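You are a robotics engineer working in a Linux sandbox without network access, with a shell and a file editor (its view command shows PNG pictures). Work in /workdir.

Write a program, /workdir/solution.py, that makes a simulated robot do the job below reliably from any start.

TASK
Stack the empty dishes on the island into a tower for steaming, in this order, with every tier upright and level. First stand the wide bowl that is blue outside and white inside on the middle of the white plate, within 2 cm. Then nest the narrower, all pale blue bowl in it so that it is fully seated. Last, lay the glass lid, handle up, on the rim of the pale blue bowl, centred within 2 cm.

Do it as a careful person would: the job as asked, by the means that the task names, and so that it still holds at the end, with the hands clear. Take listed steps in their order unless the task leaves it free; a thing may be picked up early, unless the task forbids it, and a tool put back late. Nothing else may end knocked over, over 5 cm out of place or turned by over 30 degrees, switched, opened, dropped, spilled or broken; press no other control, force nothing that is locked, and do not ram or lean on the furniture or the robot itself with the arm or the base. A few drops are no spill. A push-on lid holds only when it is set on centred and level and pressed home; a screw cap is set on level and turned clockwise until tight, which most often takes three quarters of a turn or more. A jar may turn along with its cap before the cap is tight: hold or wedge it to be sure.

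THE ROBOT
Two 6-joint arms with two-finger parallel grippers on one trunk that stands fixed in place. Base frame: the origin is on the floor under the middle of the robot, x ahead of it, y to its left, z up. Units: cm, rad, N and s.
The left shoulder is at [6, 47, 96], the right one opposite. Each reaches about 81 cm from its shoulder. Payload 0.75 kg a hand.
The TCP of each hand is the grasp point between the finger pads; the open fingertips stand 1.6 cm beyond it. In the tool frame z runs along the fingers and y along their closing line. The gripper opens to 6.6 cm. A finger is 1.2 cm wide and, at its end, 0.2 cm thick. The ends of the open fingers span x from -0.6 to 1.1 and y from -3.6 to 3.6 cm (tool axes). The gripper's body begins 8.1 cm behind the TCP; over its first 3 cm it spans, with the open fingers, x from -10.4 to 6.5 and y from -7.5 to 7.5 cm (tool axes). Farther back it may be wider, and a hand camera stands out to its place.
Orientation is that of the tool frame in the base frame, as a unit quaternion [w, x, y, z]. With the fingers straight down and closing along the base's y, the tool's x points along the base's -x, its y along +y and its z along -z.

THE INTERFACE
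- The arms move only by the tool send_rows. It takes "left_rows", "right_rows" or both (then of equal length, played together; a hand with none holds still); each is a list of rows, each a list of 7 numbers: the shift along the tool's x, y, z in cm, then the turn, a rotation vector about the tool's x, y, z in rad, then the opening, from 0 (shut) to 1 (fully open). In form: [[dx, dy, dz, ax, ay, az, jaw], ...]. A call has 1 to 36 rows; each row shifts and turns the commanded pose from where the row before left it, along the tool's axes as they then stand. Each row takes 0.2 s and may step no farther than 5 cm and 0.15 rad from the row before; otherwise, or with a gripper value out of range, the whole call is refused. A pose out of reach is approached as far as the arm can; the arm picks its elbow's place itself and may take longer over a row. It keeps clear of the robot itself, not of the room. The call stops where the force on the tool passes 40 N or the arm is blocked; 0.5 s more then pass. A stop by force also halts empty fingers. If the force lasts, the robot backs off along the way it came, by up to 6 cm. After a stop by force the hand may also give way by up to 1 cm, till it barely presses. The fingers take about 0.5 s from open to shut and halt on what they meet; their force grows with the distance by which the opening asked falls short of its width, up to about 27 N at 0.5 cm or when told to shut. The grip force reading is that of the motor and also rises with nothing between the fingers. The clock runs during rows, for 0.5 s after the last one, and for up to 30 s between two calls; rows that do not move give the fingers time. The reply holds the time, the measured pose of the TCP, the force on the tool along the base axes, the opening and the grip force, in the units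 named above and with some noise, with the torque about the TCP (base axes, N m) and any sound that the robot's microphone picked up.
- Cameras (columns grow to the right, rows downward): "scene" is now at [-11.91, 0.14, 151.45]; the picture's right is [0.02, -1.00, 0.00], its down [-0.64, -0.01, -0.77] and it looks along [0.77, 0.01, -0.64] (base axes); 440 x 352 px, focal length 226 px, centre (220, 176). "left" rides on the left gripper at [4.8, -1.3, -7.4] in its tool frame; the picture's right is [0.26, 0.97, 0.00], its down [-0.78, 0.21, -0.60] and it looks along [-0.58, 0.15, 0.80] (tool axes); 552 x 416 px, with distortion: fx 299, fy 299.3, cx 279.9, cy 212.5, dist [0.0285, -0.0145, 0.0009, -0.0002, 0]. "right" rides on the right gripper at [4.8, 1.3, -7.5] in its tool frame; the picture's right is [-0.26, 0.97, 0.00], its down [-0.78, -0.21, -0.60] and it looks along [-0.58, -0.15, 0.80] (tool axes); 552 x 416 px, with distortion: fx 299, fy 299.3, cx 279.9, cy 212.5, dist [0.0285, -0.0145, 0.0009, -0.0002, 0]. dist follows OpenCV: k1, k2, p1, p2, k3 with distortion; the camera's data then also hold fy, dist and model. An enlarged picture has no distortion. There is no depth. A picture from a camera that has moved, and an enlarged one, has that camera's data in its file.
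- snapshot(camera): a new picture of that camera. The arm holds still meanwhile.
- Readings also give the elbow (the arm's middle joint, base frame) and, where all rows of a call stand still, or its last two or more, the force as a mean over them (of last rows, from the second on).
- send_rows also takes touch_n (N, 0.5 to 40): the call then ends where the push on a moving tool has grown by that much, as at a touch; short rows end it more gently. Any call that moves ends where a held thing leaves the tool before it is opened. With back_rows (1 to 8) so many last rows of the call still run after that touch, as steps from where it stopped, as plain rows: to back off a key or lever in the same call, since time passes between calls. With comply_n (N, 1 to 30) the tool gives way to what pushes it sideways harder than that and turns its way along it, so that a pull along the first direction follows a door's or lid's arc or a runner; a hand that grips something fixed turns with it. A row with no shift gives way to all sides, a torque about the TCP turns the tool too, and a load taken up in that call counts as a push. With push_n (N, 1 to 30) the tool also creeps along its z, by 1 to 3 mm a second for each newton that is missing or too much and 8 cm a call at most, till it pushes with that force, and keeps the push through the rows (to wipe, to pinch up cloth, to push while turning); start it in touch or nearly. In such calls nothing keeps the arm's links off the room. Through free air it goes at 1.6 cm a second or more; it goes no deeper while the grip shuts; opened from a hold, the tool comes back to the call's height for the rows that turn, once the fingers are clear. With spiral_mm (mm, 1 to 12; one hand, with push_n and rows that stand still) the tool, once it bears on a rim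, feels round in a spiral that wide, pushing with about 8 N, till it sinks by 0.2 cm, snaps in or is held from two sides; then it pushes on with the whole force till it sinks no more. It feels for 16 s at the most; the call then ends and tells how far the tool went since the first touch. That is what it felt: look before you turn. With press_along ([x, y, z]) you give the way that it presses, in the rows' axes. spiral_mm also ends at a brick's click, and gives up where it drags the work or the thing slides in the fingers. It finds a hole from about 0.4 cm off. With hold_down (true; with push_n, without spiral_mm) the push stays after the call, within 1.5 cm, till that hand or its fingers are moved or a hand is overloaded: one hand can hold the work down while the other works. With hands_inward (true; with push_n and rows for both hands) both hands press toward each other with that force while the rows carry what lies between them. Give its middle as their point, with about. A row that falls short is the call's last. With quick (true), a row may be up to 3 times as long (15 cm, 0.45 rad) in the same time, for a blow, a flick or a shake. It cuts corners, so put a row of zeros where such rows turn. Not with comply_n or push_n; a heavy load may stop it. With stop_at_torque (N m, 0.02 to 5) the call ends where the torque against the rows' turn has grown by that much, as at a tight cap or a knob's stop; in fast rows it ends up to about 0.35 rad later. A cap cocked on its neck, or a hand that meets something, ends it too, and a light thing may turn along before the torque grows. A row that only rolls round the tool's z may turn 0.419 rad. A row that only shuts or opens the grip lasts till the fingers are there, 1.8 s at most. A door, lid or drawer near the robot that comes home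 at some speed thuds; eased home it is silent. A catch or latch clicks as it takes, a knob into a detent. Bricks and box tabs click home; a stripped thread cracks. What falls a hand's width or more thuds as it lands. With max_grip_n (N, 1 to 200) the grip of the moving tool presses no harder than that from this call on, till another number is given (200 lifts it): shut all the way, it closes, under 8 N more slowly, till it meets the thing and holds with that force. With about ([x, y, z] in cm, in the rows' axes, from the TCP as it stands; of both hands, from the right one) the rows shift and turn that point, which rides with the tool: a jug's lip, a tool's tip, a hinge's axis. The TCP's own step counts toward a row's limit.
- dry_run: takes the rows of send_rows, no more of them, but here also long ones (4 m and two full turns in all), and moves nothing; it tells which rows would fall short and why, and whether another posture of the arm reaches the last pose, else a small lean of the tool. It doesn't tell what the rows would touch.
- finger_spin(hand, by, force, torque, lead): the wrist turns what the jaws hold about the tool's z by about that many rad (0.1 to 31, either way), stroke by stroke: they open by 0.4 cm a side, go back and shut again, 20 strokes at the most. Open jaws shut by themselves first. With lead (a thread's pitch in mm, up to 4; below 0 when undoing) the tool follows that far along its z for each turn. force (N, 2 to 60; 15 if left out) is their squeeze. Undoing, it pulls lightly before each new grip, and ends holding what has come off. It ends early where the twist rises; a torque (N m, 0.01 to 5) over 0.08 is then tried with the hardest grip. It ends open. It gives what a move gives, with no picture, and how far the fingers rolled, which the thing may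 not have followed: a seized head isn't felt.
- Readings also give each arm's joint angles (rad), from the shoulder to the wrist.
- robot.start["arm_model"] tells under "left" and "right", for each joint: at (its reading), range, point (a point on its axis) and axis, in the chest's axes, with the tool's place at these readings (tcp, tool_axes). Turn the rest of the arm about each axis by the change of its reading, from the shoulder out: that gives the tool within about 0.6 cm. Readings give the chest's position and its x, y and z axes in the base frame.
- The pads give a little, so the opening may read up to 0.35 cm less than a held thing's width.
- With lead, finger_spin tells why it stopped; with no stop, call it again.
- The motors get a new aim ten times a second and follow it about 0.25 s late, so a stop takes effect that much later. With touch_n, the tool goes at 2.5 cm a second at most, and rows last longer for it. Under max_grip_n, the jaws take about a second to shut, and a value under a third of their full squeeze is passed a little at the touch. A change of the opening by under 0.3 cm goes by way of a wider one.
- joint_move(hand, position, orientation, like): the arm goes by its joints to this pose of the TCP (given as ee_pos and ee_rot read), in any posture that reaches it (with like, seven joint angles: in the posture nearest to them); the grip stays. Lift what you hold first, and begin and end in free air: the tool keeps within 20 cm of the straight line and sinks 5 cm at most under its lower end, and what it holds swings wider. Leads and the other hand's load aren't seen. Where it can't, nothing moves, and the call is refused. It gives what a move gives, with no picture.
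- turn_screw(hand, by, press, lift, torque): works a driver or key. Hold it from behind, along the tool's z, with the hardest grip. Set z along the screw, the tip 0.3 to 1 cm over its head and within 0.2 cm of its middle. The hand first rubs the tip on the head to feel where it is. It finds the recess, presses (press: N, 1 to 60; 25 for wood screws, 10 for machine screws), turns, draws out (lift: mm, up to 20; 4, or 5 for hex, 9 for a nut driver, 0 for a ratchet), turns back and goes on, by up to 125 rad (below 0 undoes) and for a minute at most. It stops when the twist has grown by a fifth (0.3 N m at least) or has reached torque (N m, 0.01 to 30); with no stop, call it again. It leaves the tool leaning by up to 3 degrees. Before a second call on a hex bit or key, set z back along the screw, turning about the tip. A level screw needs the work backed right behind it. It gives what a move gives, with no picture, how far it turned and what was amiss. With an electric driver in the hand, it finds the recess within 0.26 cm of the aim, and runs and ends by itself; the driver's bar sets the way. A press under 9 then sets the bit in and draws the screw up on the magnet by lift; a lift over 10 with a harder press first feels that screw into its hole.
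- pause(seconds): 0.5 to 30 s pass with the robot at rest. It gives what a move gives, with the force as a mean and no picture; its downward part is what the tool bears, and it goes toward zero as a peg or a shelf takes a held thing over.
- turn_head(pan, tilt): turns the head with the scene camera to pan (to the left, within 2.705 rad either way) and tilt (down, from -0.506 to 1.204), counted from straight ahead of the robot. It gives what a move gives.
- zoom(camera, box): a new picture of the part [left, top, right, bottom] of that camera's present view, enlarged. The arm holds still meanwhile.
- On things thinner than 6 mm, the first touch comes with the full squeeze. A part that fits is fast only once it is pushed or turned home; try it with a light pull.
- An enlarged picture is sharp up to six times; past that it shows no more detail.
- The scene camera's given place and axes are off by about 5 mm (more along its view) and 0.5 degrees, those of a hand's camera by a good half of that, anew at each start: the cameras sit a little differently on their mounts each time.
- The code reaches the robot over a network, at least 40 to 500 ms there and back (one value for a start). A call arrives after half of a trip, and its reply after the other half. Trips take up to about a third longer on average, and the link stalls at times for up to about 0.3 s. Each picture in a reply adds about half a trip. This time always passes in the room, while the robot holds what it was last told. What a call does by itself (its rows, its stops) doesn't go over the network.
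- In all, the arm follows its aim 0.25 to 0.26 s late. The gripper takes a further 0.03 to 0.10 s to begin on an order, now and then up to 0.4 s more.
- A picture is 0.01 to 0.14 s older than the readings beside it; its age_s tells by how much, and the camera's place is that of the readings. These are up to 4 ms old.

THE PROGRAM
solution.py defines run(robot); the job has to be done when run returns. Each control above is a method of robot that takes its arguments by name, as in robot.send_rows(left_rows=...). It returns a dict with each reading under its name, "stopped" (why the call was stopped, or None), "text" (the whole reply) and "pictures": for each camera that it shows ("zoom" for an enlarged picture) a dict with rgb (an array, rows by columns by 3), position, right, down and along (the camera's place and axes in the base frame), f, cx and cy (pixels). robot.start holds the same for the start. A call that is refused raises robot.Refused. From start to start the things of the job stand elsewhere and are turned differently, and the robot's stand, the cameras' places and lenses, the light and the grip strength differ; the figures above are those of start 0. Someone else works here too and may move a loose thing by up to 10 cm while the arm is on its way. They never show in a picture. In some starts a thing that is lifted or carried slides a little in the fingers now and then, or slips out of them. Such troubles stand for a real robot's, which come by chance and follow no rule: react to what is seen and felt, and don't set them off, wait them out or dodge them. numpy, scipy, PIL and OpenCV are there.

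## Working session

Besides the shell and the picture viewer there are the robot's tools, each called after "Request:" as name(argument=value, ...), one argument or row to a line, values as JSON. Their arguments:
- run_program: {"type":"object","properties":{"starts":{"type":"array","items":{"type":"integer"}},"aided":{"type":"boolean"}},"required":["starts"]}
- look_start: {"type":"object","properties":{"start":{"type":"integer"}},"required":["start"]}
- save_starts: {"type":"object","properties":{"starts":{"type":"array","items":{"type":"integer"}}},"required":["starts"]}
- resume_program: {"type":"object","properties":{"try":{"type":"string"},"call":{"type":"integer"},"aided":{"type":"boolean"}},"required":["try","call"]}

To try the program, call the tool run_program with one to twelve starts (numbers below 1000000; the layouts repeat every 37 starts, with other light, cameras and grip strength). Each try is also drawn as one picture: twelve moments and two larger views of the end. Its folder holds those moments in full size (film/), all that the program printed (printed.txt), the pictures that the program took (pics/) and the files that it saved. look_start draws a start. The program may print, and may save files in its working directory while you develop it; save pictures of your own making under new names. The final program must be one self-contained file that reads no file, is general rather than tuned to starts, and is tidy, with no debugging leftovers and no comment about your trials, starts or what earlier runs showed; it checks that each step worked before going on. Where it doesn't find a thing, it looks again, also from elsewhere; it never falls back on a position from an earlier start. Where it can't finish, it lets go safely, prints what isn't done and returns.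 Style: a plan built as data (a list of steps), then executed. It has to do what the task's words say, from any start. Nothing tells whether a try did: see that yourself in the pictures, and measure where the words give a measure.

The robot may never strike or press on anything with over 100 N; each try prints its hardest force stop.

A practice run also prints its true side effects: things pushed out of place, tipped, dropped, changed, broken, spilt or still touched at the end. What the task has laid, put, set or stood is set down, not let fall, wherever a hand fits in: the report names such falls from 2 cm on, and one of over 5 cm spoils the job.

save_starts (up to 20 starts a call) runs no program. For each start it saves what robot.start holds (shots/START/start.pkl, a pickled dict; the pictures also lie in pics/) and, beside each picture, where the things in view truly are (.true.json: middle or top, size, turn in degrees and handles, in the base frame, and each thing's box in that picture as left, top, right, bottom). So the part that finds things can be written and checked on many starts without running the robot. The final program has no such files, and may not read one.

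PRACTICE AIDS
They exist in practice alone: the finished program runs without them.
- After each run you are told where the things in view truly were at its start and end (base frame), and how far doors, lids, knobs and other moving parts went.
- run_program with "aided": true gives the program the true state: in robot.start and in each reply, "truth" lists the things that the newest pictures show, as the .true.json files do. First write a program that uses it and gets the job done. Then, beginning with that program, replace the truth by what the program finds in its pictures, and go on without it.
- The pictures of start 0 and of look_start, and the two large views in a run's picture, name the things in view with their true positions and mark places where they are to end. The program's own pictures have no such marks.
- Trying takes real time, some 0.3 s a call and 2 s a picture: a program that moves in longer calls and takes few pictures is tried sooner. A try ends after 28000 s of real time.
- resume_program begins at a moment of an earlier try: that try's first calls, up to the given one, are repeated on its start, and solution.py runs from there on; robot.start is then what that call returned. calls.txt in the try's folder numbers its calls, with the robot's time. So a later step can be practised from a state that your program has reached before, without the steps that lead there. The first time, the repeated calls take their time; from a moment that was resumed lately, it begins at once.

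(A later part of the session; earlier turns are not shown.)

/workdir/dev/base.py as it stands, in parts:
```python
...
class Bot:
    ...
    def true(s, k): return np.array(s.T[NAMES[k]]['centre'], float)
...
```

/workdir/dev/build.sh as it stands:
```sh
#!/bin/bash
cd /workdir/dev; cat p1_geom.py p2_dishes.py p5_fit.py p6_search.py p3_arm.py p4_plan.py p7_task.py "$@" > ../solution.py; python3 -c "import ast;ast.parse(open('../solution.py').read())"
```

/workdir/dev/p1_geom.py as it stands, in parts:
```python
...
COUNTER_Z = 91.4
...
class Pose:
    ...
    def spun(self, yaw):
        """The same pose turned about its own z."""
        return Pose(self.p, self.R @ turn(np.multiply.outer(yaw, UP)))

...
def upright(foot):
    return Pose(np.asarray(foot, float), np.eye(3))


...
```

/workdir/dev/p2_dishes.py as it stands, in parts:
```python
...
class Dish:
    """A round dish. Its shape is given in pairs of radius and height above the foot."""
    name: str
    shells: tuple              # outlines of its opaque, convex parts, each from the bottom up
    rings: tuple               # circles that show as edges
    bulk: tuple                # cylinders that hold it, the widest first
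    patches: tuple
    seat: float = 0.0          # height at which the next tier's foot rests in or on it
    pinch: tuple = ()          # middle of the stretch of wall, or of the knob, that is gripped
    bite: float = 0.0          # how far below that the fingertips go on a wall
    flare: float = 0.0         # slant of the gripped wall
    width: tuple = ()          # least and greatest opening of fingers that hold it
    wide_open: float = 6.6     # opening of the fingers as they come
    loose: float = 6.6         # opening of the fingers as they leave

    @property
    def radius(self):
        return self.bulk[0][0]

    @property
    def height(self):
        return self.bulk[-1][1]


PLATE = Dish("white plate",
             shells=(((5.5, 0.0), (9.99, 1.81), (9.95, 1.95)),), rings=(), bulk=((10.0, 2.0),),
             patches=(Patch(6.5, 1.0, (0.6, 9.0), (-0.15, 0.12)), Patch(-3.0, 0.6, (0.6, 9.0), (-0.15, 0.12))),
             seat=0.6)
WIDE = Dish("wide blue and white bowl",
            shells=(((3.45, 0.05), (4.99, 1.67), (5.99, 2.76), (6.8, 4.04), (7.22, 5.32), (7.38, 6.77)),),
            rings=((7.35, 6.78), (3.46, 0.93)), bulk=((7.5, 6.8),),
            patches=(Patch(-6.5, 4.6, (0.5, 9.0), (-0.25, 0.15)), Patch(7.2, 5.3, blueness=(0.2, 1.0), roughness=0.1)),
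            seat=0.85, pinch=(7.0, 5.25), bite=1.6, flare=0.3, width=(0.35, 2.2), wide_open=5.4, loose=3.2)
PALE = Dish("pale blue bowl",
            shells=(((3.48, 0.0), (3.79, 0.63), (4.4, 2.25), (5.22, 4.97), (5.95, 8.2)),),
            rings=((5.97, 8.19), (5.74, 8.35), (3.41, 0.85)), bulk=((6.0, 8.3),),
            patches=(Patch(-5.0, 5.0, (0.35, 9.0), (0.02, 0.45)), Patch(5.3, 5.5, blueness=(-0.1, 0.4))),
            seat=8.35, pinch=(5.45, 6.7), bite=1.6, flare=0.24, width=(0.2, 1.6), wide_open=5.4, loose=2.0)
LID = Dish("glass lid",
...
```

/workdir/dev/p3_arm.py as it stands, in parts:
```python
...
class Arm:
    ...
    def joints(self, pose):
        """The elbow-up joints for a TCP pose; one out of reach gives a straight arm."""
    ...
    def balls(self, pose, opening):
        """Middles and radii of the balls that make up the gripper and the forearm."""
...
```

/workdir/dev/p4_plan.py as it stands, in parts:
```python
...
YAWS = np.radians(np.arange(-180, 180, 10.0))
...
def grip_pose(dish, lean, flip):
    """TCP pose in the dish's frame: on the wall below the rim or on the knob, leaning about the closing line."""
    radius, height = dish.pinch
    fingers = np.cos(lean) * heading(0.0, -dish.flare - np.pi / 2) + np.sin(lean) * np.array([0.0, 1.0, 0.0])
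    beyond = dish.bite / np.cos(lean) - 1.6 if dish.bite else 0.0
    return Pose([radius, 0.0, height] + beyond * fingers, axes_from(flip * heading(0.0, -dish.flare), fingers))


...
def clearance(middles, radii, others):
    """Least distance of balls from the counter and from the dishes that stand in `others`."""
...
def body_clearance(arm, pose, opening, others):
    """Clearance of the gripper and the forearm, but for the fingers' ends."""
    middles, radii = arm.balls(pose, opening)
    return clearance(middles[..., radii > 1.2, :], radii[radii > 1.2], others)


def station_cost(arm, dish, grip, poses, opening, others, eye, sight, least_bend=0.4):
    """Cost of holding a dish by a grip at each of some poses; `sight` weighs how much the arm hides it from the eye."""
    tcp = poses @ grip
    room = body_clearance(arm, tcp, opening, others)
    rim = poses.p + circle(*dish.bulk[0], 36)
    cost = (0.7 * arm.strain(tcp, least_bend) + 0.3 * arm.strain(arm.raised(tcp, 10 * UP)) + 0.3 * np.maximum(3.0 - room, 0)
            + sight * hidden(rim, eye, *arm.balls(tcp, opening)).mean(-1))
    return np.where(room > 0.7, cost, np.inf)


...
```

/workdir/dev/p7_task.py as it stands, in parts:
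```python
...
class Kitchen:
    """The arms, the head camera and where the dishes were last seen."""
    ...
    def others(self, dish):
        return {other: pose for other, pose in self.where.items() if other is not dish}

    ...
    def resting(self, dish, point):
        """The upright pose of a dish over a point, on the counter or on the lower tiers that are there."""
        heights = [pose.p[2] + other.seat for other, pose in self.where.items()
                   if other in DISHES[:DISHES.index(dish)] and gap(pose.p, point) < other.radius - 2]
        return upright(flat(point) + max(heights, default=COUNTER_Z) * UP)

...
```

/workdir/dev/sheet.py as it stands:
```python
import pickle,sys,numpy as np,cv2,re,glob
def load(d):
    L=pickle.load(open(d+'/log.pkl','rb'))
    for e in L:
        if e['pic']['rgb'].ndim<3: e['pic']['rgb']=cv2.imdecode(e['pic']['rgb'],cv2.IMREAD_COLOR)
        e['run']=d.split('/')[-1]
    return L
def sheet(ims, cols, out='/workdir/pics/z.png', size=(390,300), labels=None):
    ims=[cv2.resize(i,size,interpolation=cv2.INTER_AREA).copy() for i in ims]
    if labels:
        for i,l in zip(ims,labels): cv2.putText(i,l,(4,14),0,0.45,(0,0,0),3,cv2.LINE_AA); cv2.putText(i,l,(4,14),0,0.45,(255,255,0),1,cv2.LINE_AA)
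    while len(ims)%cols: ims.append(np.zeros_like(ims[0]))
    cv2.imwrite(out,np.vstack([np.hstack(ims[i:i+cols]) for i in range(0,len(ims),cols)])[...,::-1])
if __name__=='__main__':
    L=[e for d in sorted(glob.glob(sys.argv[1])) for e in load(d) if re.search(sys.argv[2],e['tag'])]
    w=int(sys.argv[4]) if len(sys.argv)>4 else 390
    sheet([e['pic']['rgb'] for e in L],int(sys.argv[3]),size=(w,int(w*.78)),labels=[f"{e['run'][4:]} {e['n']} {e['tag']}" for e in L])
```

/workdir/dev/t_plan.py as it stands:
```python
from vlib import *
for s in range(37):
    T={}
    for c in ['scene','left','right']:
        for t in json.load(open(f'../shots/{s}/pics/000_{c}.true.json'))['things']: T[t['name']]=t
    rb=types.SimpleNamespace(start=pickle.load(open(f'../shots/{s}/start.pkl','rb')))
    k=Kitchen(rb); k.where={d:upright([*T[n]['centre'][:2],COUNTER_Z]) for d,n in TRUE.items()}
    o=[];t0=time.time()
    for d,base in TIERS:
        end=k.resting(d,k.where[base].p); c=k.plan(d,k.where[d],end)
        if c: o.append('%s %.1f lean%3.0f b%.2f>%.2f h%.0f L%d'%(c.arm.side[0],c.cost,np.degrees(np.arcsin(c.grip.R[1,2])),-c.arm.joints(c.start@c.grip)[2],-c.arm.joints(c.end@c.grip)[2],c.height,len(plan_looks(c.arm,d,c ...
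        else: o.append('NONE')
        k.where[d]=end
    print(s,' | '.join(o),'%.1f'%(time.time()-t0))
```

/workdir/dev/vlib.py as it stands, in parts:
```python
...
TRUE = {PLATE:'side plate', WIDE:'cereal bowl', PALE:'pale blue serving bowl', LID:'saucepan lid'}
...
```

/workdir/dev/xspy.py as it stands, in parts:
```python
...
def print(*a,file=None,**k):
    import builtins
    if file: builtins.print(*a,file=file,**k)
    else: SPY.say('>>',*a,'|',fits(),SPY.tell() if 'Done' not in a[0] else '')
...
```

```bash
cd /workdir/dev; cat > t_far.py <<'E'
from vlib import *
import dataclasses
for s in (26,):
    T={}
    for c in ['scene','left','right']:
        for t in json.load(open(f'../shots/{s}/pics/000_{c}.true.json'))['things']: T[t['name']]=t
    rb=types.SimpleNamespace(start=pickle.load(open(f'../shots/{s}/start.pkl','rb')))
    k=Kitchen(rb); k.where={d:upright([*T[n]['centre'][:2],COUNTER_Z]) for d,n in TRUE.items()}
    k.where[WIDE]=k.resting(WIDE,k.where[PLATE].p)
    end=k.resting(PALE,k.where[WIDE].p); arm=k.arms[0]
    for bite in (1.6,1.0):
      d=dataclasses.replace(PALE,bite=bite)
      for lean in (40,45,50,55,60,65,70):
        o=[]
        for flip in (1,-1):
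                g=grip_pose(d,np.radians(lean),flip); tcp=end.spun(YAWS)@g
                q=arm.joints(tcp); room=body_clearance(arm,tcp,d.loose,k.others(PALE))
                i=np.argmax(-q[:,2]); m,r=arm.balls(tcp[i],2.0)
                rr=[round(float(clearance(m[j:j+1],r[j:j+1],k.others(PALE))),1) for j in range(len(r))]
                o.append((round(-q[i,2],2),round(room[i],1),flip,str(q[i]),rr[:22]))
        print(bite,lean,*o[1])
E
python3 t_far.py; ls ../runs | head -50; python3 - <<'E'
import pickle
s=pickle.load(open('/workdir/shots/0/start.pkl','rb'))
print(s['arm_model']['left'])
E
```

```text
1.6 40 0.0 0.7 -1 [-0.56  0.3  -0.   -0.48  1.31  1.09] [6.5, 9.6, 13.2, 10.1, 10.4, 2.6, 5.2, 6.6, -0.6, -0.7, -0.2, 0.7, 1.9, 3.3, 5.4, 6.6, -0.6, -0.1, 0.6, 1.6, 2.7, 3.9]
1.6 45 0.31 0.4 -1 [-0.64  0.44 -0.31 -0.31  0.94  0.77] [5.8, 9.0, 12.5, 9.9, 10.0, 2.0, 4.6, 6.2, -0.6, -0.7, -0.4, 0.4, 1.5, 2.9, 4.7, 6.0, -0.6, -0.2, 0.5, 1.3, 2.3, 3.4]
1.6 50 0.47 0.1 -1 [-0.62  0.5  -0.47 -0.44  0.79  0.89] [5.1, 8.2, 11.8, 9.6, 9.4, 1.4, 4.1, 5.8, -0.6, -0.7, -0.6, 0.1, 1.1, 2.4, 4.0, 5.2, -0.6, -0.3, 0.3, 1.0, 1.8, 2.8]
1.6 55 0.58 -0.2 -1 [-0.66  0.53 -0.58 -0.33  0.58  0.69] [4.4, 7.4, 10.9, 9.2, 8.8, 0.8, 3.4, 5.3, -0.6, -0.7, -0.8, -0.2, 0.7, 1.9, 3.3, 4.5, -0.6, -0.4, 0.1, 0.7, 1.4, 2.3]
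1.6 60 0.65 -0.6 -1 [-0.66  0.54 -0.65 -0.52  0.46  0.87] [3.5, 6.6, 10.0, 8.7, 8.1, 0.3, 2.7, 4.8, -0.6, -0.7, -1.0, -0.6, 0.2, 1.3, 2.4, 3.7, -0.6, -0.5, -0.1, 0.3, 0.9, 1.6]
1.6 65 0.69 -1.0 -1 [-0.65  0.53 -0.69 -0.77  0.38  1.12] [2.5, 5.5, 9.0, 8.1, 7.2, -0.4, 1.9, 4.2, -0.6, -0.7, -1.0, -1.0, -0.4, 0.6, 1.5, 2.8, -0.6, -0.7, -0.4, -0.0, 0.4, 1.0]
1.6 70 0.68 -1.4 -1 [-0.64  0.5  -0.68 -1.06  0.34  1.4 ] [1.3, 4.2, 7.7, 7.4, 6.3, -1.4, 0.9, 3.4, -0.6, -0.7, -1.0, -1.3, -1.0, -0.2, 0.6, 1.9, -0.6, -0.7, -0.6, -0.4, -0.1, 0.3]
1.0 40 0.0 1.3 -1 [-0.56  0.31 -0.   -0.48  1.32  1.09] [7.2, 10.4, 14.0, 10.7, 11.1, 3.4, 5.9, 7.3, -0.6, -0.2, 0.4, 1.3, 2.5, 4.0, 6.0, 7.2, -0.2, 0.5, 1.2, 2.2, 3.2, 4.5]
1.0 45 0.38 1.0 -1 [-0.63  0.49 -0.38 -0.32  0.92  0.78] [6.6, 9.8, 13.3, 10.5, 10.6, 2.8, 5.4, 6.9, -0.6, -0.3, 0.2, 1.0, 2.2, 3.6, 5.4, 6.5, -0.2, 0.4, 1.0, 1.9, 2.9, 4.0]
1.0 50 0.54 0.7 -1 [-0.62  0.54 -0.54 -0.46  0.78  0.91] [5.9, 9.1, 12.6, 10.2, 10.1, 2.3, 4.9, 6.5, -0.6, -0.4, 0.0, 0.7, 1.8, 3.2, 4.7, 5.8, -0.3, 0.3, 0.9, 1.6, 2.4, 3.4]
1.0 55 0.65 0.4 -1 [-0.66  0.58 -0.65 -0.35  0.56  0.72] [5.3, 8.4, 11.9, 9.8, 9.5, 1.7, 4.3, 6.1, -0.6, -0.6, -0.2, 0.4, 1.4, 2.7, 4.0, 5.1, -0.3, 0.2, 0.7, 1.3, 2.0, 2.8]
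1.0 60 0.73 0.1 -1 [-0.65  0.6  -0.73 -0.55  0.44  0.91] [4.5, 7.6, 11.2, 9.4, 8.9, 1.3, 3.7, 5.7, -0.6, -0.7, -0.4, 0.1, 0.9, 2.2, 3.2, 4.3, -0.4, 0.0, 0.4, 0.9, 1.5, 2.2]
1.0 65 0.79 -0.3 -1 [-0.64  0.6  -0.79 -0.85  0.36  1.2 ] [3.7, 6.8, 10.3, 8.8, 8.2, 0.8, 3.0, 5.1, -0.6, -0.7, -0.6, -0.3, 0.4, 1.6, 2.4, 3.4, -0.4, -0.1, 0.2, 0.6, 1.0, 1.6]
1.0 70 0.81 -0.7 -1 [-0.63  0.58 -0.81 -1.21  0.33  1.55] [2.7, 5.8, 9.3, 8.1, 7.3, 0.1, 2.2, 4.5, -0.6, -0.7, -0.9, -0.7, -0.1, 0.9, 1.4, 2.5, -0.5, -0.2, -0.0, 0.2, 0.5, 0.9]
002_start1
004_start4
005_start11
006_start4
007_start11
008_start11
008_start20
009_start0
009_start1
009_start2
010_start1
010_start26
010_start4
011_start1
011_start26
012_start1
013_start1
014_start1
015_start0
015_start1
015_start3
015_start5
015_start6
015_start7
016_start2
016_start4
{'at': [1.05121, 0.43895, 0.0, 0.56479, 0.00052, 2.15112, 1.04964], 'range': [[-3.05433, 3.05433], [-1.81514, 1.22173], [0.0, 0.0], [0.03491, 3.10669], [-3.05433, 3.05433], [-1.8326, 2.19911], [-3.05433, 3.05433]], 'point': [[6.0, 47.0, -4.81], [6.0, 47.0, 0.0], [6.0, 47.0, 0.0], [15.01, 31.25, 24.62], [23.38, 16.61, 35.37], [27.57, 9.29, 40.74], [27.5, 9.41, 30.27]], 'axis': [[0.0, 0.0, -1.0], [0.8681, 0.4964, 0.0], [0.0, 0.0, 0.0], [0.8681, 0.4964, 0.0], [-0.4187, 0.7322, -0.5372], [0.8682, 0.4962, -0.0004], [0.0069, -0.0113, 0.9999]], 'slides': [False, False, False, False, False, False, False], 'tcp': [27.44, 9.51, 20.77], 'tool_axes': [[-1.0, 0.0011, 0.0061], [0.0012, 0.9999, 0.0113], [-0.0061, 0.0113, -0.9999]]}
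```

```bash
cd /workdir; python3 dev/sheet.py 'runs/016_start2' 'take_|set_down|press|lift_' 4 400
```

```text
(no output)
```

View /workdir/pics/z.png

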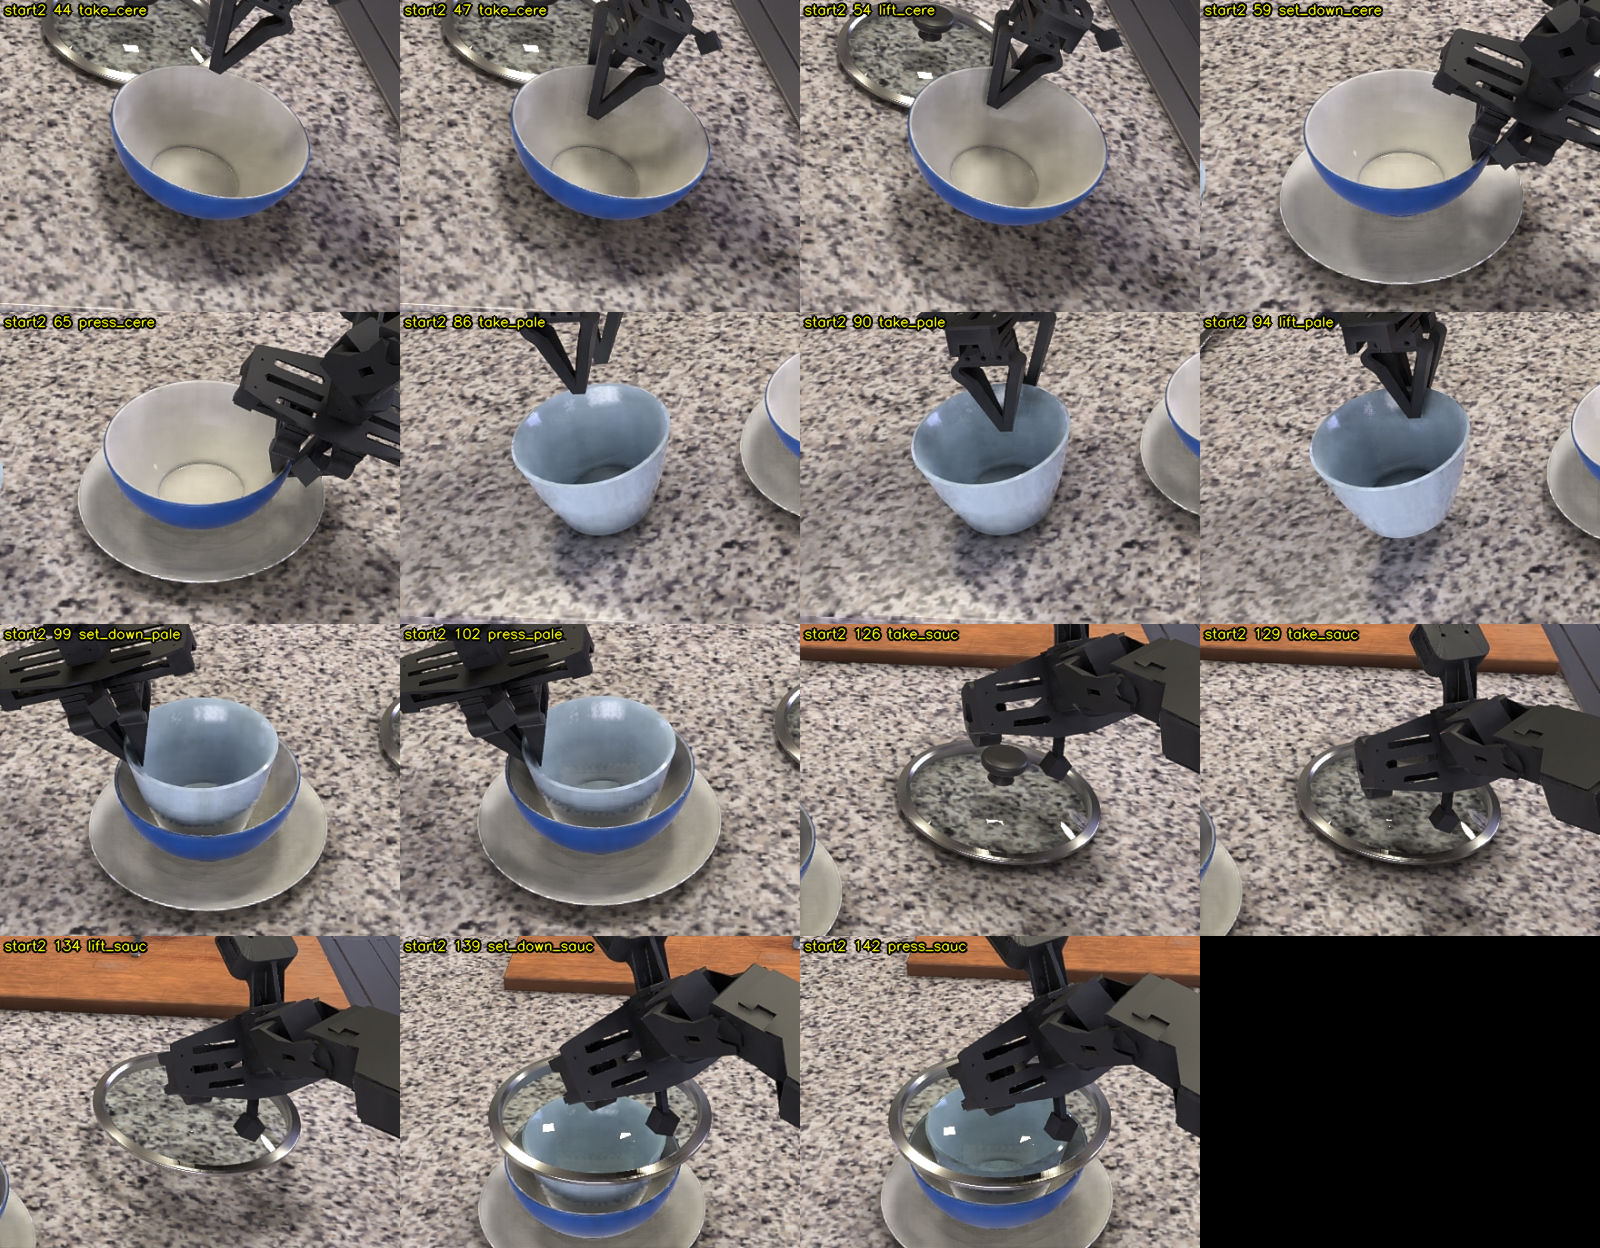

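```bash
cd /workdir/dev; sed -i 's/pinch=(5.45, 6.7), bite=1.6, /pinch=(5.45, 6.7), /; s/# how far below that the fingertips go on a wall/# how far below that the fingertips stay when the hand leans; 0 if they may rise/' p2_dishes.py; sed -i 's/np.where(room > 0.7, cost, np.inf)/np.where(room > 0.4, cost, np.inf)/' p4_plan.py; python3 t_plan.py | sed -n '1,2p;22p;27p'; ./build.sh xspy.py
```

```text
0 NONE | l 3.3 lean-50 b1.41>0.56 h102 L24 | NONE 0.6
1 l 2.4 lean-45 b0.55>0.59 h97 L21 | l 2.8 lean-45 b1.68>0.64 h102 L24 | NONE 0.7
21 l 3.0 lean-50 b0.47>0.75 h96 L20 | l 2.8 lean-40 b1.67>0.56 h102 L24 | NONE 0.7
26 NONE | l 3.6 lean-50 b1.40>0.54 h102 L24 | NONE 0.6
```

Request:
run_program(
  starts=[0,1,26,21],
  aided=true,
)

```text
start 0: the program ran to its end; ended at 462 s after 395 calls; force stops 0; side effects: none; picture: runs/017_start0/film.png
truly, at the start (base frame, cm): cereal bowl middle [49.1, -24.3, 94.8], turned -117.0 degrees; side plate middle [65.5, 5.0, 92.4], turned -83.0 degrees; pale blue serving bowl middle [58.0, 23.3, 95.6], turned -90.0 degrees; spare bowl top [49.1, -24.3, 92.2], turned -117.0 degrees; saucepan lid middle [73.1, -17.1, 94.3], turned -179.0 degrees
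truly, at the end (base frame, cm): cereal bowl middle [65.6, 4.7, 95.4], turned -80.0 degrees; side plate middle [65.5, 5.0, 92.4], turned -83.0 degrees; pale blue serving bowl middle [56.1, 22.4, 95.6], turned -106.0 degrees; spare bowl top [65.6, 4.7, 92.8], turned -80.0 degrees; saucepan lid middle [73.1, -17.1, 94.3], turned -179.0 degrees; vent key middle [48.1, -40.2, 92.0], slid to -0.0 (shut 0.0, open 0.2); skillet middle [58.3, -67.4, 100.5], turned 100.0 degrees; near burner grate middle [61.8, -67.1, 94.1], turned -90.0 degrees
truly, parts that move: vent key slides from 0 (shut) to 2 (open) mm: -0 at the start, -0 to -0 on the way, -0 at the end; island spoon drawer slides from 0 (shut) to 360 (open) mm: 0 at the start, 0 to 0 on the way, 0 at the end; downdraft vent slides from 0 (shut) to 200 (open) mm: -0 at the start, -0 to -0 on the way, -0 at the end; island utensil drawer slides from 0 (shut) to 360 (open) mm: 0 at the start, 0 to 0 on the way, 0 at the end

start 1: the program ran to its end; ended at 341 s after 256 calls; force stops 26, the hardest at 40 N; side effects: none; picture: runs/017_start1/film.png
truly, at the start (base frame, cm): cereal bowl middle [47.4, -14.6, 94.8], turned -172.0 degrees; side plate middle [66.9, 10.3, 92.4], turned 4.0 degrees; pale blue serving bowl middle [53.0, 28.6, 95.6], turned -90.0 degrees; spare bowl top [47.4, -14.6, 92.2], turned -172.0 degrees; saucepan lid middle [69.0, -11.4, 94.3], turned -90.0 degrees; vent key middle [43.1, -25.2, 92.0], slid to -0.0 (shut 0.0, open 0.2)
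truly, at the end (base frame, cm): cereal bowl middle [67.0, 9.6, 95.4], turned -150.0 degrees; side plate middle [66.9, 10.3, 92.4], turned 4.0 degrees; pale blue serving bowl middle [67.1, 9.6, 97.0], turned -16.0 degrees; spare bowl top [67.0, 9.6, 92.8], turned -150.0 degrees; saucepan lid middle [67.1, 9.7, 104.1], turned 51.0 degrees; skillet middle [53.3, -52.4, 100.5], turned 100.0 degrees; near burner grate middle [56.8, -52.1, 94.1], turned -90.0 degrees
truly, parts that move: vent key slides from 0 (shut) to 2 (open) mm: -0 at the start, -0 to -0 on the way, -0 at the end; island spoon drawer slides from 0 (shut) to 360 (open) mm: 0 at the start, 0 to 0 on the way, 0 at the end; downdraft vent slides from 0 (shut) to 200 (open) mm: -0 at the start, -0 to -0 on the way, -0 at the end; island utensil drawer slides from 0 (shut) to 360 (open) mm: 0 at the start, 0 to 0 on the way, 0 at the end

start 26: the program ran to its end; ended at 13 s after 20 calls; force stops 0; side effects: none; picture: runs/017_start26/film.png
truly, at the start (base frame, cm): cereal bowl middle [52.5, -18.2, 94.8], turned 65.0 degrees; side plate middle [65.0, 2.9, 92.4], turned -90.0 degrees; pale blue serving bowl middle [58.0, 22.9, 95.6], turned -90.0 degrees; spare bowl top [52.5, -18.2, 92.2], turned 65.0 degrees; saucepan lid middle [74.0, -17.1, 94.3], turned -90.0 degrees; skillet middle [58.3, -57.4, 100.5], turned 100.0 degrees; near burner grate middle [61.8, -57.1, 94.1], turned -90.0 degrees
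truly, at the end (base frame, cm): cereal bowl middle [52.5, -18.2, 94.8], turned 65.0 degrees; side plate middle [65.0, 2.9, 92.4], turned -90.0 degrees; pale blue serving bowl middle [58.0, 22.9, 95.6], turned -90.0 degrees; spare bowl top [52.5, -18.2, 92.2], turned 65.0 degrees; saucepan lid middle [74.0, -17.1, 94.3], turned -90.0 degrees; skillet middle [58.3, -57.4, 100.5], turned 100.0 degrees; near burner grate middle [61.8, -57.1, 94.1], turned -90.0 degrees; vent key middle [48.1, -30.2, 92.0], slid to -0.0 (shut 0.0, open 0.2)
truly, parts that move: vent key slides from 0 (shut) to 2 (open) mm: -0 at the start, -0 to -0 on the way, -0 at the end

start 21: the program ran to its end; ended at 276 s after 204 calls; force stops 7, the hardest at 40 N; side effects: none; picture: runs/017_start21/film.png
truly, at the start (base frame, cm): cereal bowl middle [48.1, -15.9, 94.8], turned 165.0 degrees; side plate middle [65.8, 8.8, 92.4], turned 86.0 degrees; pale blue serving bowl middle [53.0, 27.2, 95.6], turned -90.0 degrees; spare bowl top [48.1, -15.9, 92.2], turned 165.0 degrees; saucepan lid middle [69.0, -16.7, 94.3], turned 83.0 degrees; skillet middle [53.3, -62.4, 100.5], turned 100.0 degrees; near burner grate middle [56.8, -62.1, 94.1], turned -90.0 degrees
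truly, at the end (base frame, cm): cereal bowl middle [66.0, 8.6, 95.4], turned 164.0 degrees; side plate middle [65.8, 8.8, 92.4], turned 86.0 degrees; pale blue serving bowl middle [66.1, 8.6, 97.0], turned -10.0 degrees; spare bowl top [66.0, 8.6, 92.8], turned 164.0 degrees; saucepan lid middle [66.0, 8.3, 104.1], turned -146.0 degrees; skillet middle [53.3, -62.4, 100.5], turned 100.0 degrees; near burner grate middle [56.8, -62.1, 94.1], turned -90.0 degrees
truly, parts that move: vent key slides from 0 (shut) to 2 (open) mm: -0 at the start, -0 to -0 on the way, -0 at the end; island spoon drawer slides from 0 (shut) to 360 (open) mm: 0 at the start, 0 to 0 on the way, 0 at the end; downdraft vent slides from 0 (shut) to 200 (open) mm: -0 at the start, -0 to -0 on the way, -0 at the end; island utensil drawer slides from 0 (shut) to 360 (open) mm: 0 at the start, 0 to 0 on the way, 0 at the end
```

```bash
cd /workdir; for s in 0 26; do echo == $s; cut -c1-260 runs/017_start$s/log.txt; done
```

```text
== 0
4 8s >> Done: park the arms |  
10 8s STOCK side[ 1.4 -0.3  0. ] t0/0 cere[ 0.8 -0.7  0. ] t0/0 pale[ 1.  0. -0.] t0/0 sauc[ 1.4 -0.8  0. ] t0/0 | S0.90/144 C0.95/261 P0.84/285 L0.72/302
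18 8s STOCK side[ 0.1 -0.4  0. ] t0/0 cere[-0.2 -0.3  0. ] t0/0 pale[-0.2 -0.4 -0. ] t0/0 sauc[ 0.  -0.4  0. ] t0/0 | S1.00/144 C0.96/263 P0.91/284 L0.69/297 S1.00/144 C0.97/262 P0.89/283 L0.71/302
18 8s >> Done: find the dishes |  
20 8s ASIDE [46.  -1.  91.4] 3.384958103777685
24 20s   align    cere right cost 0.5 lean 5 bend 0.71>0.78 bias [-0.2 -0.2 -0.2 -0.3  0.5  0.8] | C0.92/253 C0.94/296
35 34s   take     cere w 1.01 moved [-0.7 -0.1  0.1] t1 | C0.96/255 C0.93/243
38 37s   lift     cere w 1.01 true-seat [  0.4 -24.2   5. ] t1 est [  0.29 -24.48   4.89] t0 sag 3 | C0.91/255
40 41s   bring    cere w 1.02 true-seat [-1.5 -0.6  4.6] t1 est [-1.4  -0.97  4.24] t1 | C0.89/245
46 47s   press    cere w 1.02 true-seat [-0.1  0.4  0.3] t1 est [-0.51 -0.25  1.56] t0 | C0.91/241
47 47s   set_down cere w 1.02 true-seat [-0.1  0.4  0.3] t1 est [ 0.08 -0.02 -0.  ] t1 | C0.93/243
55 58s   let_go   cere w 6.60 true-seat [-0.2  0.4 -0. ] t0 est [ 0.08 -0.02 -0.  ] t1 | 
59 58s STOCK side[ 0.1 -0.4  0. ] t0/0 cere[-0.2 -0.3  0. ] t0/0 pale[-0.2 -0.4 -0. ] t0/0 sauc[ 0.  -0.4  0. ] t0/0 | S1.00/113 C0.93/261 P0.93/279 L0.71/303
63 66s   align    cere left cost 3.1 lean 40 bend 0.73>0.58 bias [ 0.1 -0.1 -0.  -1.  -0.1 -1.4] | C0.96/260 C0.83/183
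77 82s   take     cere w 1.22 moved [-0.1  0.1  0.1] t1 | C0.95/248 C0.91/235
82 88s   lift     cere w 1.04 true-seat [-20.3  -4.5   4.7] t0 est [-20.4   -4.48   4.4 ] t0 sag 14 | C0.94/187 C0.91/222
84 93s   bring    cere w 1.04 true-seat [-1.3  0.6  4.5] t1 est [-1.05  0.66  4.18] t1 | C0.81/62 S0.98/90
89 100s   press    cere w 1.04 true-seat [-0.1 -0.3  0.1] t2 est [-0.24  0.17  1.59] t1 | C0.85/75
90 100s   set_down cere w 1.04 true-seat [-0.1 -0.3  0.1] t2 est [ 0.24 -0.24 -0.  ] t1 | C0.79/56
98 113s   let_go   cere w 6.60 true-seat [ 0.1 -0.3  0. ] t0 est [ 0.24 -0.24 -0.  ] t1 | 
102 113s STOCK side[ 0.1 -0.4  0. ] t0/0 cere[-0.1 -0.3  0. ] t0/0 pale[-0.2 -0.4 -0. ] t0/0 sauc[ 0.  -0.4  0. ] t0/0 | S0.98/98 C0.98/240 P0.91/279 L0.72/302
102 113s >> Done: stand the wide bowl on the plate |  
106 118s   align    pale left cost 3.4 lean -50 bend 0.94>0.58 bias [ 0.2 -0.1 -0.  -1.  -0.3 -2. ] | P0.90/278 P0.90/252
116 131s   take     pale w 0.74 moved [-0.2  0.4  0.2] t4 | P0.92/278 P0.77/243
119 135s   lift     pale w 0.66 true-seat [-11.   19.7   8.9] t1 est [-10.95  19.72   8.77] t0 sag 5 | P0.80/242
121 139s   bring    pale w 0.66 true-seat [-2.7  1.5  8.9] t1 est [-2.62  1.49  8.71] t1 | P0.82/212 C0.97/172
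123 142s >> pale blue bowl: its place is out of reach | P0.86/180 side[65.5  5.  91.4]t0 cere[65.6  4.7 92. ]t0 pale[65.1   5.1  94.25]t1 sauc[ 73.1 -17.1  91.4]t0
126 146s   lift     pale w 0.66 true-seat [  5.31 -16.26   9.95] t1 est [  5.3  -16.67   9.82] t0 sag 6 | P0.88/205
128 150s   bring    pale w 0.65 true-seat [-3.99  1.24 10.45] t0 est [-3.99  0.91 10.27] t1 | P0.70/254
132 157s   press    pale w 0.65 true-seat [0.01 0.24 0.05] t1 est [-0.11  0.07  1.52] t0 | P0.76/246
133 157s   set_down pale w 0.65 true-seat [0.01 0.24 0.05] t1 est [ 0.05 -0.09 -0.  ] t0 | P0.74/244
133 157s   put_back pale w 0.65 true-seat [0.01 0.24 0.05] t1 est [ 0.05 -0.09 -0.  ] t0 | 
141 168s   let_go   pale w 6.60 true-seat [-0.19  0.44  0.05] t0 est [ 0.05 -0.09 -0.  ] t0 | 
145 168s STOCK side[ 0.1 -0.4  0. ] t0/0 cere[-0.  -0.3  0. ] t0/0 pale[-0.2 -0.5 -0. ] t0/0 sauc[ 0.  -0.4  0. ] t0/0 | S0.97/98 C0.98/240 P0.91/281 L0.72/302
149 174s   align    pale left cost 3.4 lean -50 bend 0.73>0.58 bias [ 0.2 -0.1 -0.1 -1.  -0.2 -2.1] | P0.92/278 P0.90/254
160 187s   take     pale w 0.70 moved [0.2 0.1 0.2] t5 | P0.91/269 P0.83/244
163 192s   lift     pale w 0.68 true-seat [-11.9  19.7   8.8] t0 est [-11.9   19.72   8.67] t0 sag 6 | P0.75/246
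165 197s   bring    pale w 0.64 true-seat [-2.8  1.4  9.1] t0 est [-2.77  1.4   8.98] t1 | P0.80/208 C0.97/172
167 200s >> pale blue bowl: its place is out of reach | P0.72/172 side[65.5  5.  91.4]t0 cere[65.6  4.7 92. ]t0 pale[65.2   5.   94.65]t1 sauc[ 73.1 -17.1  91.4]t0
170 204s   lift     pale w 0.64 true-seat [  5.68 -16.23  10.55] t1 est [  5.66 -16.62  10.6 ] t2 sag 7 | P0.83/196
172 209s   bring    pale w 0.66 true-seat [-3.92  1.27  9.85] t1 est [-3.96  0.94  9.65] t2 | P0.64/257 P0.64/257
177 216s   press    pale w 0.65 true-seat [-0.02  0.27  0.05] t1 est [-0.36  0.07  1.5 ] t0 | P0.73/248
178 216s   set_down pale w 0.65 true-seat [-0.02  0.27  0.05] t1 est [ 0.09 -0.14 -0.  ] t0 | P0.76/249
178 216s   put_back pale w 0.65 true-seat [-0.02  0.27  0.05] t1 est [ 0.09 -0.14 -0.  ] t0 | 
186 228s   let_go   pale w 6.55 true-seat [-0.12  0.27  0.05] t0 est [ 0.09 -0.14 -0.  ] t0 | 
190 228s STOCK side[ 0.1 -0.4  0. ] t0/0 cere[-0.  -0.3  0. ] t0/0 pale[-0.2 -0.4 -0. ] t0/0 sauc[ 0.  -0.4  0. ] t0/0 | S0.98/98 C0.98/240 P0.91/281 L0.70/303
194 233s   align    pale left cost 3.4 lean -50 bend 0.98>0.59 bias [ 0.2 -0.1 -0.  -1.  -0.1 -2.1] | P0.92/278 P0.90/257
204 245s   take     pale w 0.80 moved [0.1 0.3 0.3] t8 | P0.91/279 P0.78/245
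207 250s   lift     pale w 0.66 true-seat [-11.6  19.6   9.2] t1 est [-11.57  19.57   8.99] t0 sag 9 | P0.79/243
207 250s >> pale blue bowl: its place is out of reach |  side[65.5  5.  91.4]t0 cere[65.6  4.7 92. ]t0 pale[ 54.    24.3  102.05]t1 sauc[ 73.1 -17.1  91.4]t0
210 253s   lift     pale w 0.66 true-seat [-5.27  2.01 14.45] t1 est [-5.31  1.7  14.29] t0 sag 9 | P0.67/245
212 254s   bring    pale w 0.66 true-seat [-3.97  0.91 10.25] t1 est [-4.03  0.64 10.06] t0 | P0.69/257
216 260s   press    pale w 0.72 true-seat [0.03 0.11 0.05] t1 est [-0.08  0.01  1.43] t0 | P0.73/249
217 260s   set_down pale w 0.72 true-seat [0.03 0.11 0.05] t1 est [ 0.11 -0.16 -0.  ] t1 | P0.79/248
217 260s   put_back pale w 0.72 true-seat [0.03 0.11 0.05] t1 est [ 0.11 -0.16 -0.  ] t1 | 
225 272s   let_go   pale w 6.59 true-seat [-0.07  0.21  0.05] t0 est [ 0.11 -0.16 -0.  ] t1 | 
229 272s STOCK side[ 0.1 -0.4  0. ] t0/0 cere[-0.1 -0.3  0. ] t0/0 pale[-0.3 -0.5 -0. ] t0/0 sauc[ 0.  -0.4  0. ] t0/0 | S0.98/98 C0.98/240 P0.90/281 L0.72/302
233 277s   align    pale left cost 3.4 lean -50 bend 1.00>0.58 bias [ 0.2 -0.1 -0.  -1.  -0.1 -2.1] | P0.93/279 P0.90/255
246 291s   take     pale w 0.94 moved [-0.2  0.8  0.3] t7 | P0.92/279 P0.84/244
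249 296s   lift     pale w 0.69 true-seat [-12.   19.5   9.1] t1 est [-12.02  19.52   8.85] t0 sag 8 | P0.74/253
249 296s >> pale blue bowl: its place is out of reach |  side[65.5  5.  91.4]t0 cere[65.6  4.7 92. ]t0 pale[ 53.6   24.2  101.95]t1 sauc[ 73.1 -17.1  91.4]t0
252 298s   lift     pale w 0.69 true-seat [-5.29  2.11 14.35] t1 est [-5.24  1.93 14.22] t1 sag 8 | P0.69/246
254 300s   bring    pale w 0.69 true-seat [-3.99  0.81 10.35] t1 est [-3.98  0.47 10.04] t0 | P0.71/258
259 307s   press    pale w 0.63 true-seat [0.11 0.31 0.15] t2 est [-0.11  0.01  1.45] t1 | P0.78/248
260 307s   set_down pale w 0.63 true-seat [0.11 0.31 0.15] t2 est [ 0.16  0.   -0.  ] t1 | P0.79/247
260 307s   put_back pale w 0.63 true-seat [0.11 0.31 0.15] t2 est [ 0.16  0.   -0.  ] t1 | 
268 318s   let_go   pale w 6.60 true-seat [-0.09  0.31  0.05] t0 est [ 0.16  0.   -0.  ] t1 | 
272 318s STOCK side[ 0.1 -0.4  0. ] t0/0 cere[-0.1 -0.3  0. ] t0/0 pale[-0.2 -0.5 -0. ] t0/0 sauc[ 0.  -0.4  0. ] t0/0 | S0.98/98 C0.98/240 P0.92/281 L0.71/303
276 324s   align    pale left cost 3.4 lean -50 bend 1.02>0.59 bias [ 0.2 -0.1 -0.  -1.  -0.1 -2.1] | P0.92/279 P0.87/256
286 336s   take     pale w 0.90 moved [-0.2  0.6  0.3] t6 | P0.90/279 P0.82/244
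290 341s   lift     pale w 0.68 true-seat [-11.7  19.1   8.9] t1 est [-11.67  19.06   8.72] t0 sag 8 | P0.75/248
290 341s >> pale blue bowl: its place is out of reach |  side[65.5  5.  91.4]t0 cere[65.6  4.7 92. ]t0 pale[ 53.9   23.8  101.75]t1 sauc[ 73.1 -17.1  91.4]t0
293 344s   lift     pale w 0.68 true-seat [-4.61  1.64 13.95] t1 est [-4.55  1.41 13.72] t0 sag 8 | P0.71/248
295 345s   bring    pale w 0.68 true-seat [-3.71  0.94 10.65] t0 est [-3.68  0.61 10.35] t1 | P0.70/258
300 352s   press    pale w 0.69 true-seat [-0.11  0.24  0.05] t1 est [0.07 0.13 1.39] t0 | P0.74/248
301 352s   set_down pale w 0.69 true-seat [-0.11  0.24  0.05] t1 est [-0.   -0.06 -0.  ] t0 | P0.76/248
301 352s   put_back pale w 0.69 true-seat [-0.11  0.24  0.05] t1 est [-0.   -0.06 -0.  ] t0 | 
309 364s   let_go   pale w 6.58 true-seat [-0.21  0.34  0.05] t0 est [-0.   -0.06 -0.  ] t0 | 
313 364s STOCK side[ 0.1 -0.4  0. ] t0/0 cere[-0.1 -0.3  0. ] t0/0 pale[-0.2 -0.5 -0. ] t0/0 sauc[ 0.  -0.4  0. ] t0/0 | S0.98/98 C0.98/240 P0.92/284 L0.71/302
317 369s   align    pale left cost 3.4 lean -50 bend 1.04>0.59 bias [ 0.2 -0.1 -0.  -1.  -0.1 -2.1] | P0.91/279 P0.91/253
327 382s   take     pale w 0.89 moved [-0.1  0.4  0.2] t5 | P0.88/279 P0.77/244
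331 387s   lift     pale w 0.81 true-seat [-11.3  18.8   8.7] t1 est [-11.24  18.8    8.47] t0 sag 5 | P0.79/241
333 392s >> pale blue bowl: its place is out of reach | P0.82/202 C0.96/172 side[65.5  5.  91.4]t0 cere[65.6  4.7 92. ]t0 pale[ 62.9    6.3  101.45]t1 sauc[ 73.1 -17.1  91.4]t0
336 395s   lift     pale w 0.80 true-seat [  4.98 -14.94  14.25] t1 est [  4.85 -15.43  14.15] t2 sag 7 | P0.87/202
338 399s   bring    pale w 0.80 true-seat [-2.22  1.26 10.25] t1 est [-2.32  0.94 10.02] t1 | P0.71/253
343 406s   press    pale w 0.80 true-seat [0.08 0.26 0.15] t0 est [-0.01  0.02  1.5 ] t0 | P0.74/246
344 406s   set_down pale w 0.80 true-seat [0.08 0.26 0.15] t0 est [ 0.11 -0.06 -0.  ] t1 | P0.80/246
344 406s   put_back pale w 0.80 true-seat [0.08 0.26 0.15] t0 est [ 0.11 -0.06 -0.  ] t1 | 
352 418s   let_go   pale w 6.61 true-seat [0.08 0.26 0.05] t0 est [ 0.11 -0.06 -0.  ] t1 | 
356 418s STOCK side[ 0.1 -0.4  0. ] t0/0 cere[-0.  -0.3  0. ] t0/0 pale[-0.3 -0.4 -0. ] t0/0 sauc[ 0.  -0.4  0. ] t0/0 | S0.98/98 C0.99/240 P0.89/284 L0.71/303
360 423s   align    pale left cost 3.4 lean -50 bend 1.05>0.59 bias [ 0.2 -0.1 -0.  -1.  -0.1 -2.2] | P0.91/279 P0.89/257
370 435s   take     pale w 0.98 moved [-0.3  0.9  0.3] t7 | P0.90/279 P0.74/243
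373 439s   lift     pale w 0.81 true-seat [-12.6  19.    9. ] t1 est [-12.59  19.1    8.84] t0 sag 8 | P0.77/255
373 439s >> pale blue bowl: its place is out of reach |  side[65.5  5.  91.4]t0 cere[65.6  4.7 92. ]t0 pale[ 53.    23.7  101.85]t1 sauc[ 73.1 -17.1  91.4]t0
376 442s   lift     pale w 0.81 true-seat [-5.08  2.   14.45] t1 est [-5.03  1.7  14.15] t0 sag 8 | P0.67/248
378 443s   bring    pale w 0.81 true-seat [-3.08  0.9  10.45] t1 est [-3.16  0.56 10.25] t0 | P0.71/258
382 449s   press    pale w 0.81 true-seat [0.12 0.4  0.05] t1 est [-0.02 -0.09  1.36] t0 | P0.78/248
383 449s   set_down pale w 0.81 true-seat [0.12 0.4  0.05] t1 est [ 0.17  0.04 -0.  ] t0 | P0.74/251
383 449s   put_back pale w 0.81 true-seat [0.12 0.4  0.05] t1 est [ 0.17  0.04 -0.  ] t0 | 
391 461s   let_go   pale w 6.55 true-seat [0.02 0.3  0.05] t0 est [ 0.17  0.04 -0.  ] t0 | 
395 461s STOCK side[ 0.1 -0.4  0. ] t0/0 cere[-0.1 -0.3  0. ] t0/0 pale[-0.2 -0.4 -0. ] t0/0 sauc[ 0.  -0.4  0. ] t0/0 | S0.98/98 C0.98/240 P0.88/284 L0.71/302
395 461s >> Stopped: the pale blue bowl does not come to sit level and centred on the wide blue and white bowl. Not done: nest the pale bowl in the wide bowl, lay the lid on the pale bowl, check the tower. |  side[65.5  5.  91.4]t0 cere[65.6  4.7 92. ]t0 pale[
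395 461s END side[65.5  5.  91.4]t0 cere[65.6  4.7 92. ]t0 pale[56.1  22.4  91.45]t0 sauc[ 73.1 -17.1  91.4]t0
== 26
4 7s >> Done: park the arms |  
10 7s STOCK side[2.1 0.7 0. ] t0/0 cere[1.6 0.3 0. ] t0/0 pale[ 1.8  1.  -0. ] t0/0 sauc[2.4 0.4 0. ] t0/0 | S0.99/137 C0.98/257 P0.72/285 L0.70/253
18 7s STOCK side[1.  0.6 0. ] t0/0 cere[0.7 0.6 0. ] t0/0 pale[ 0.6  0.5 -0. ] t0/0 sauc[1.1 0.6 0. ] t0/0 | S0.99/138 C0.96/256 P0.77/284 L0.64/244 S1.00/138 C0.99/256 P0.85/282 L0.71/248
18 7s >> Done: find the dishes |  
20 7s ASIDE None inf
20 7s >> Stopped: no arm can take the wide blue and white bowl where it has to go. Not done: stand the wide bowl on the plate, nest the pale bowl in the wide bowl, lay the lid on the pale bowl, check the tower. |  side[65.   2.9 91.4]t0 cere[ 52.5 -18.2  91.4]
20 7s END side[65.   2.9 91.4]t0 cere[ 52.5 -18.2  91.4]t0 pale[58.   22.9  91.45]t0 sauc[ 74.  -17.1  91.4]t0
```

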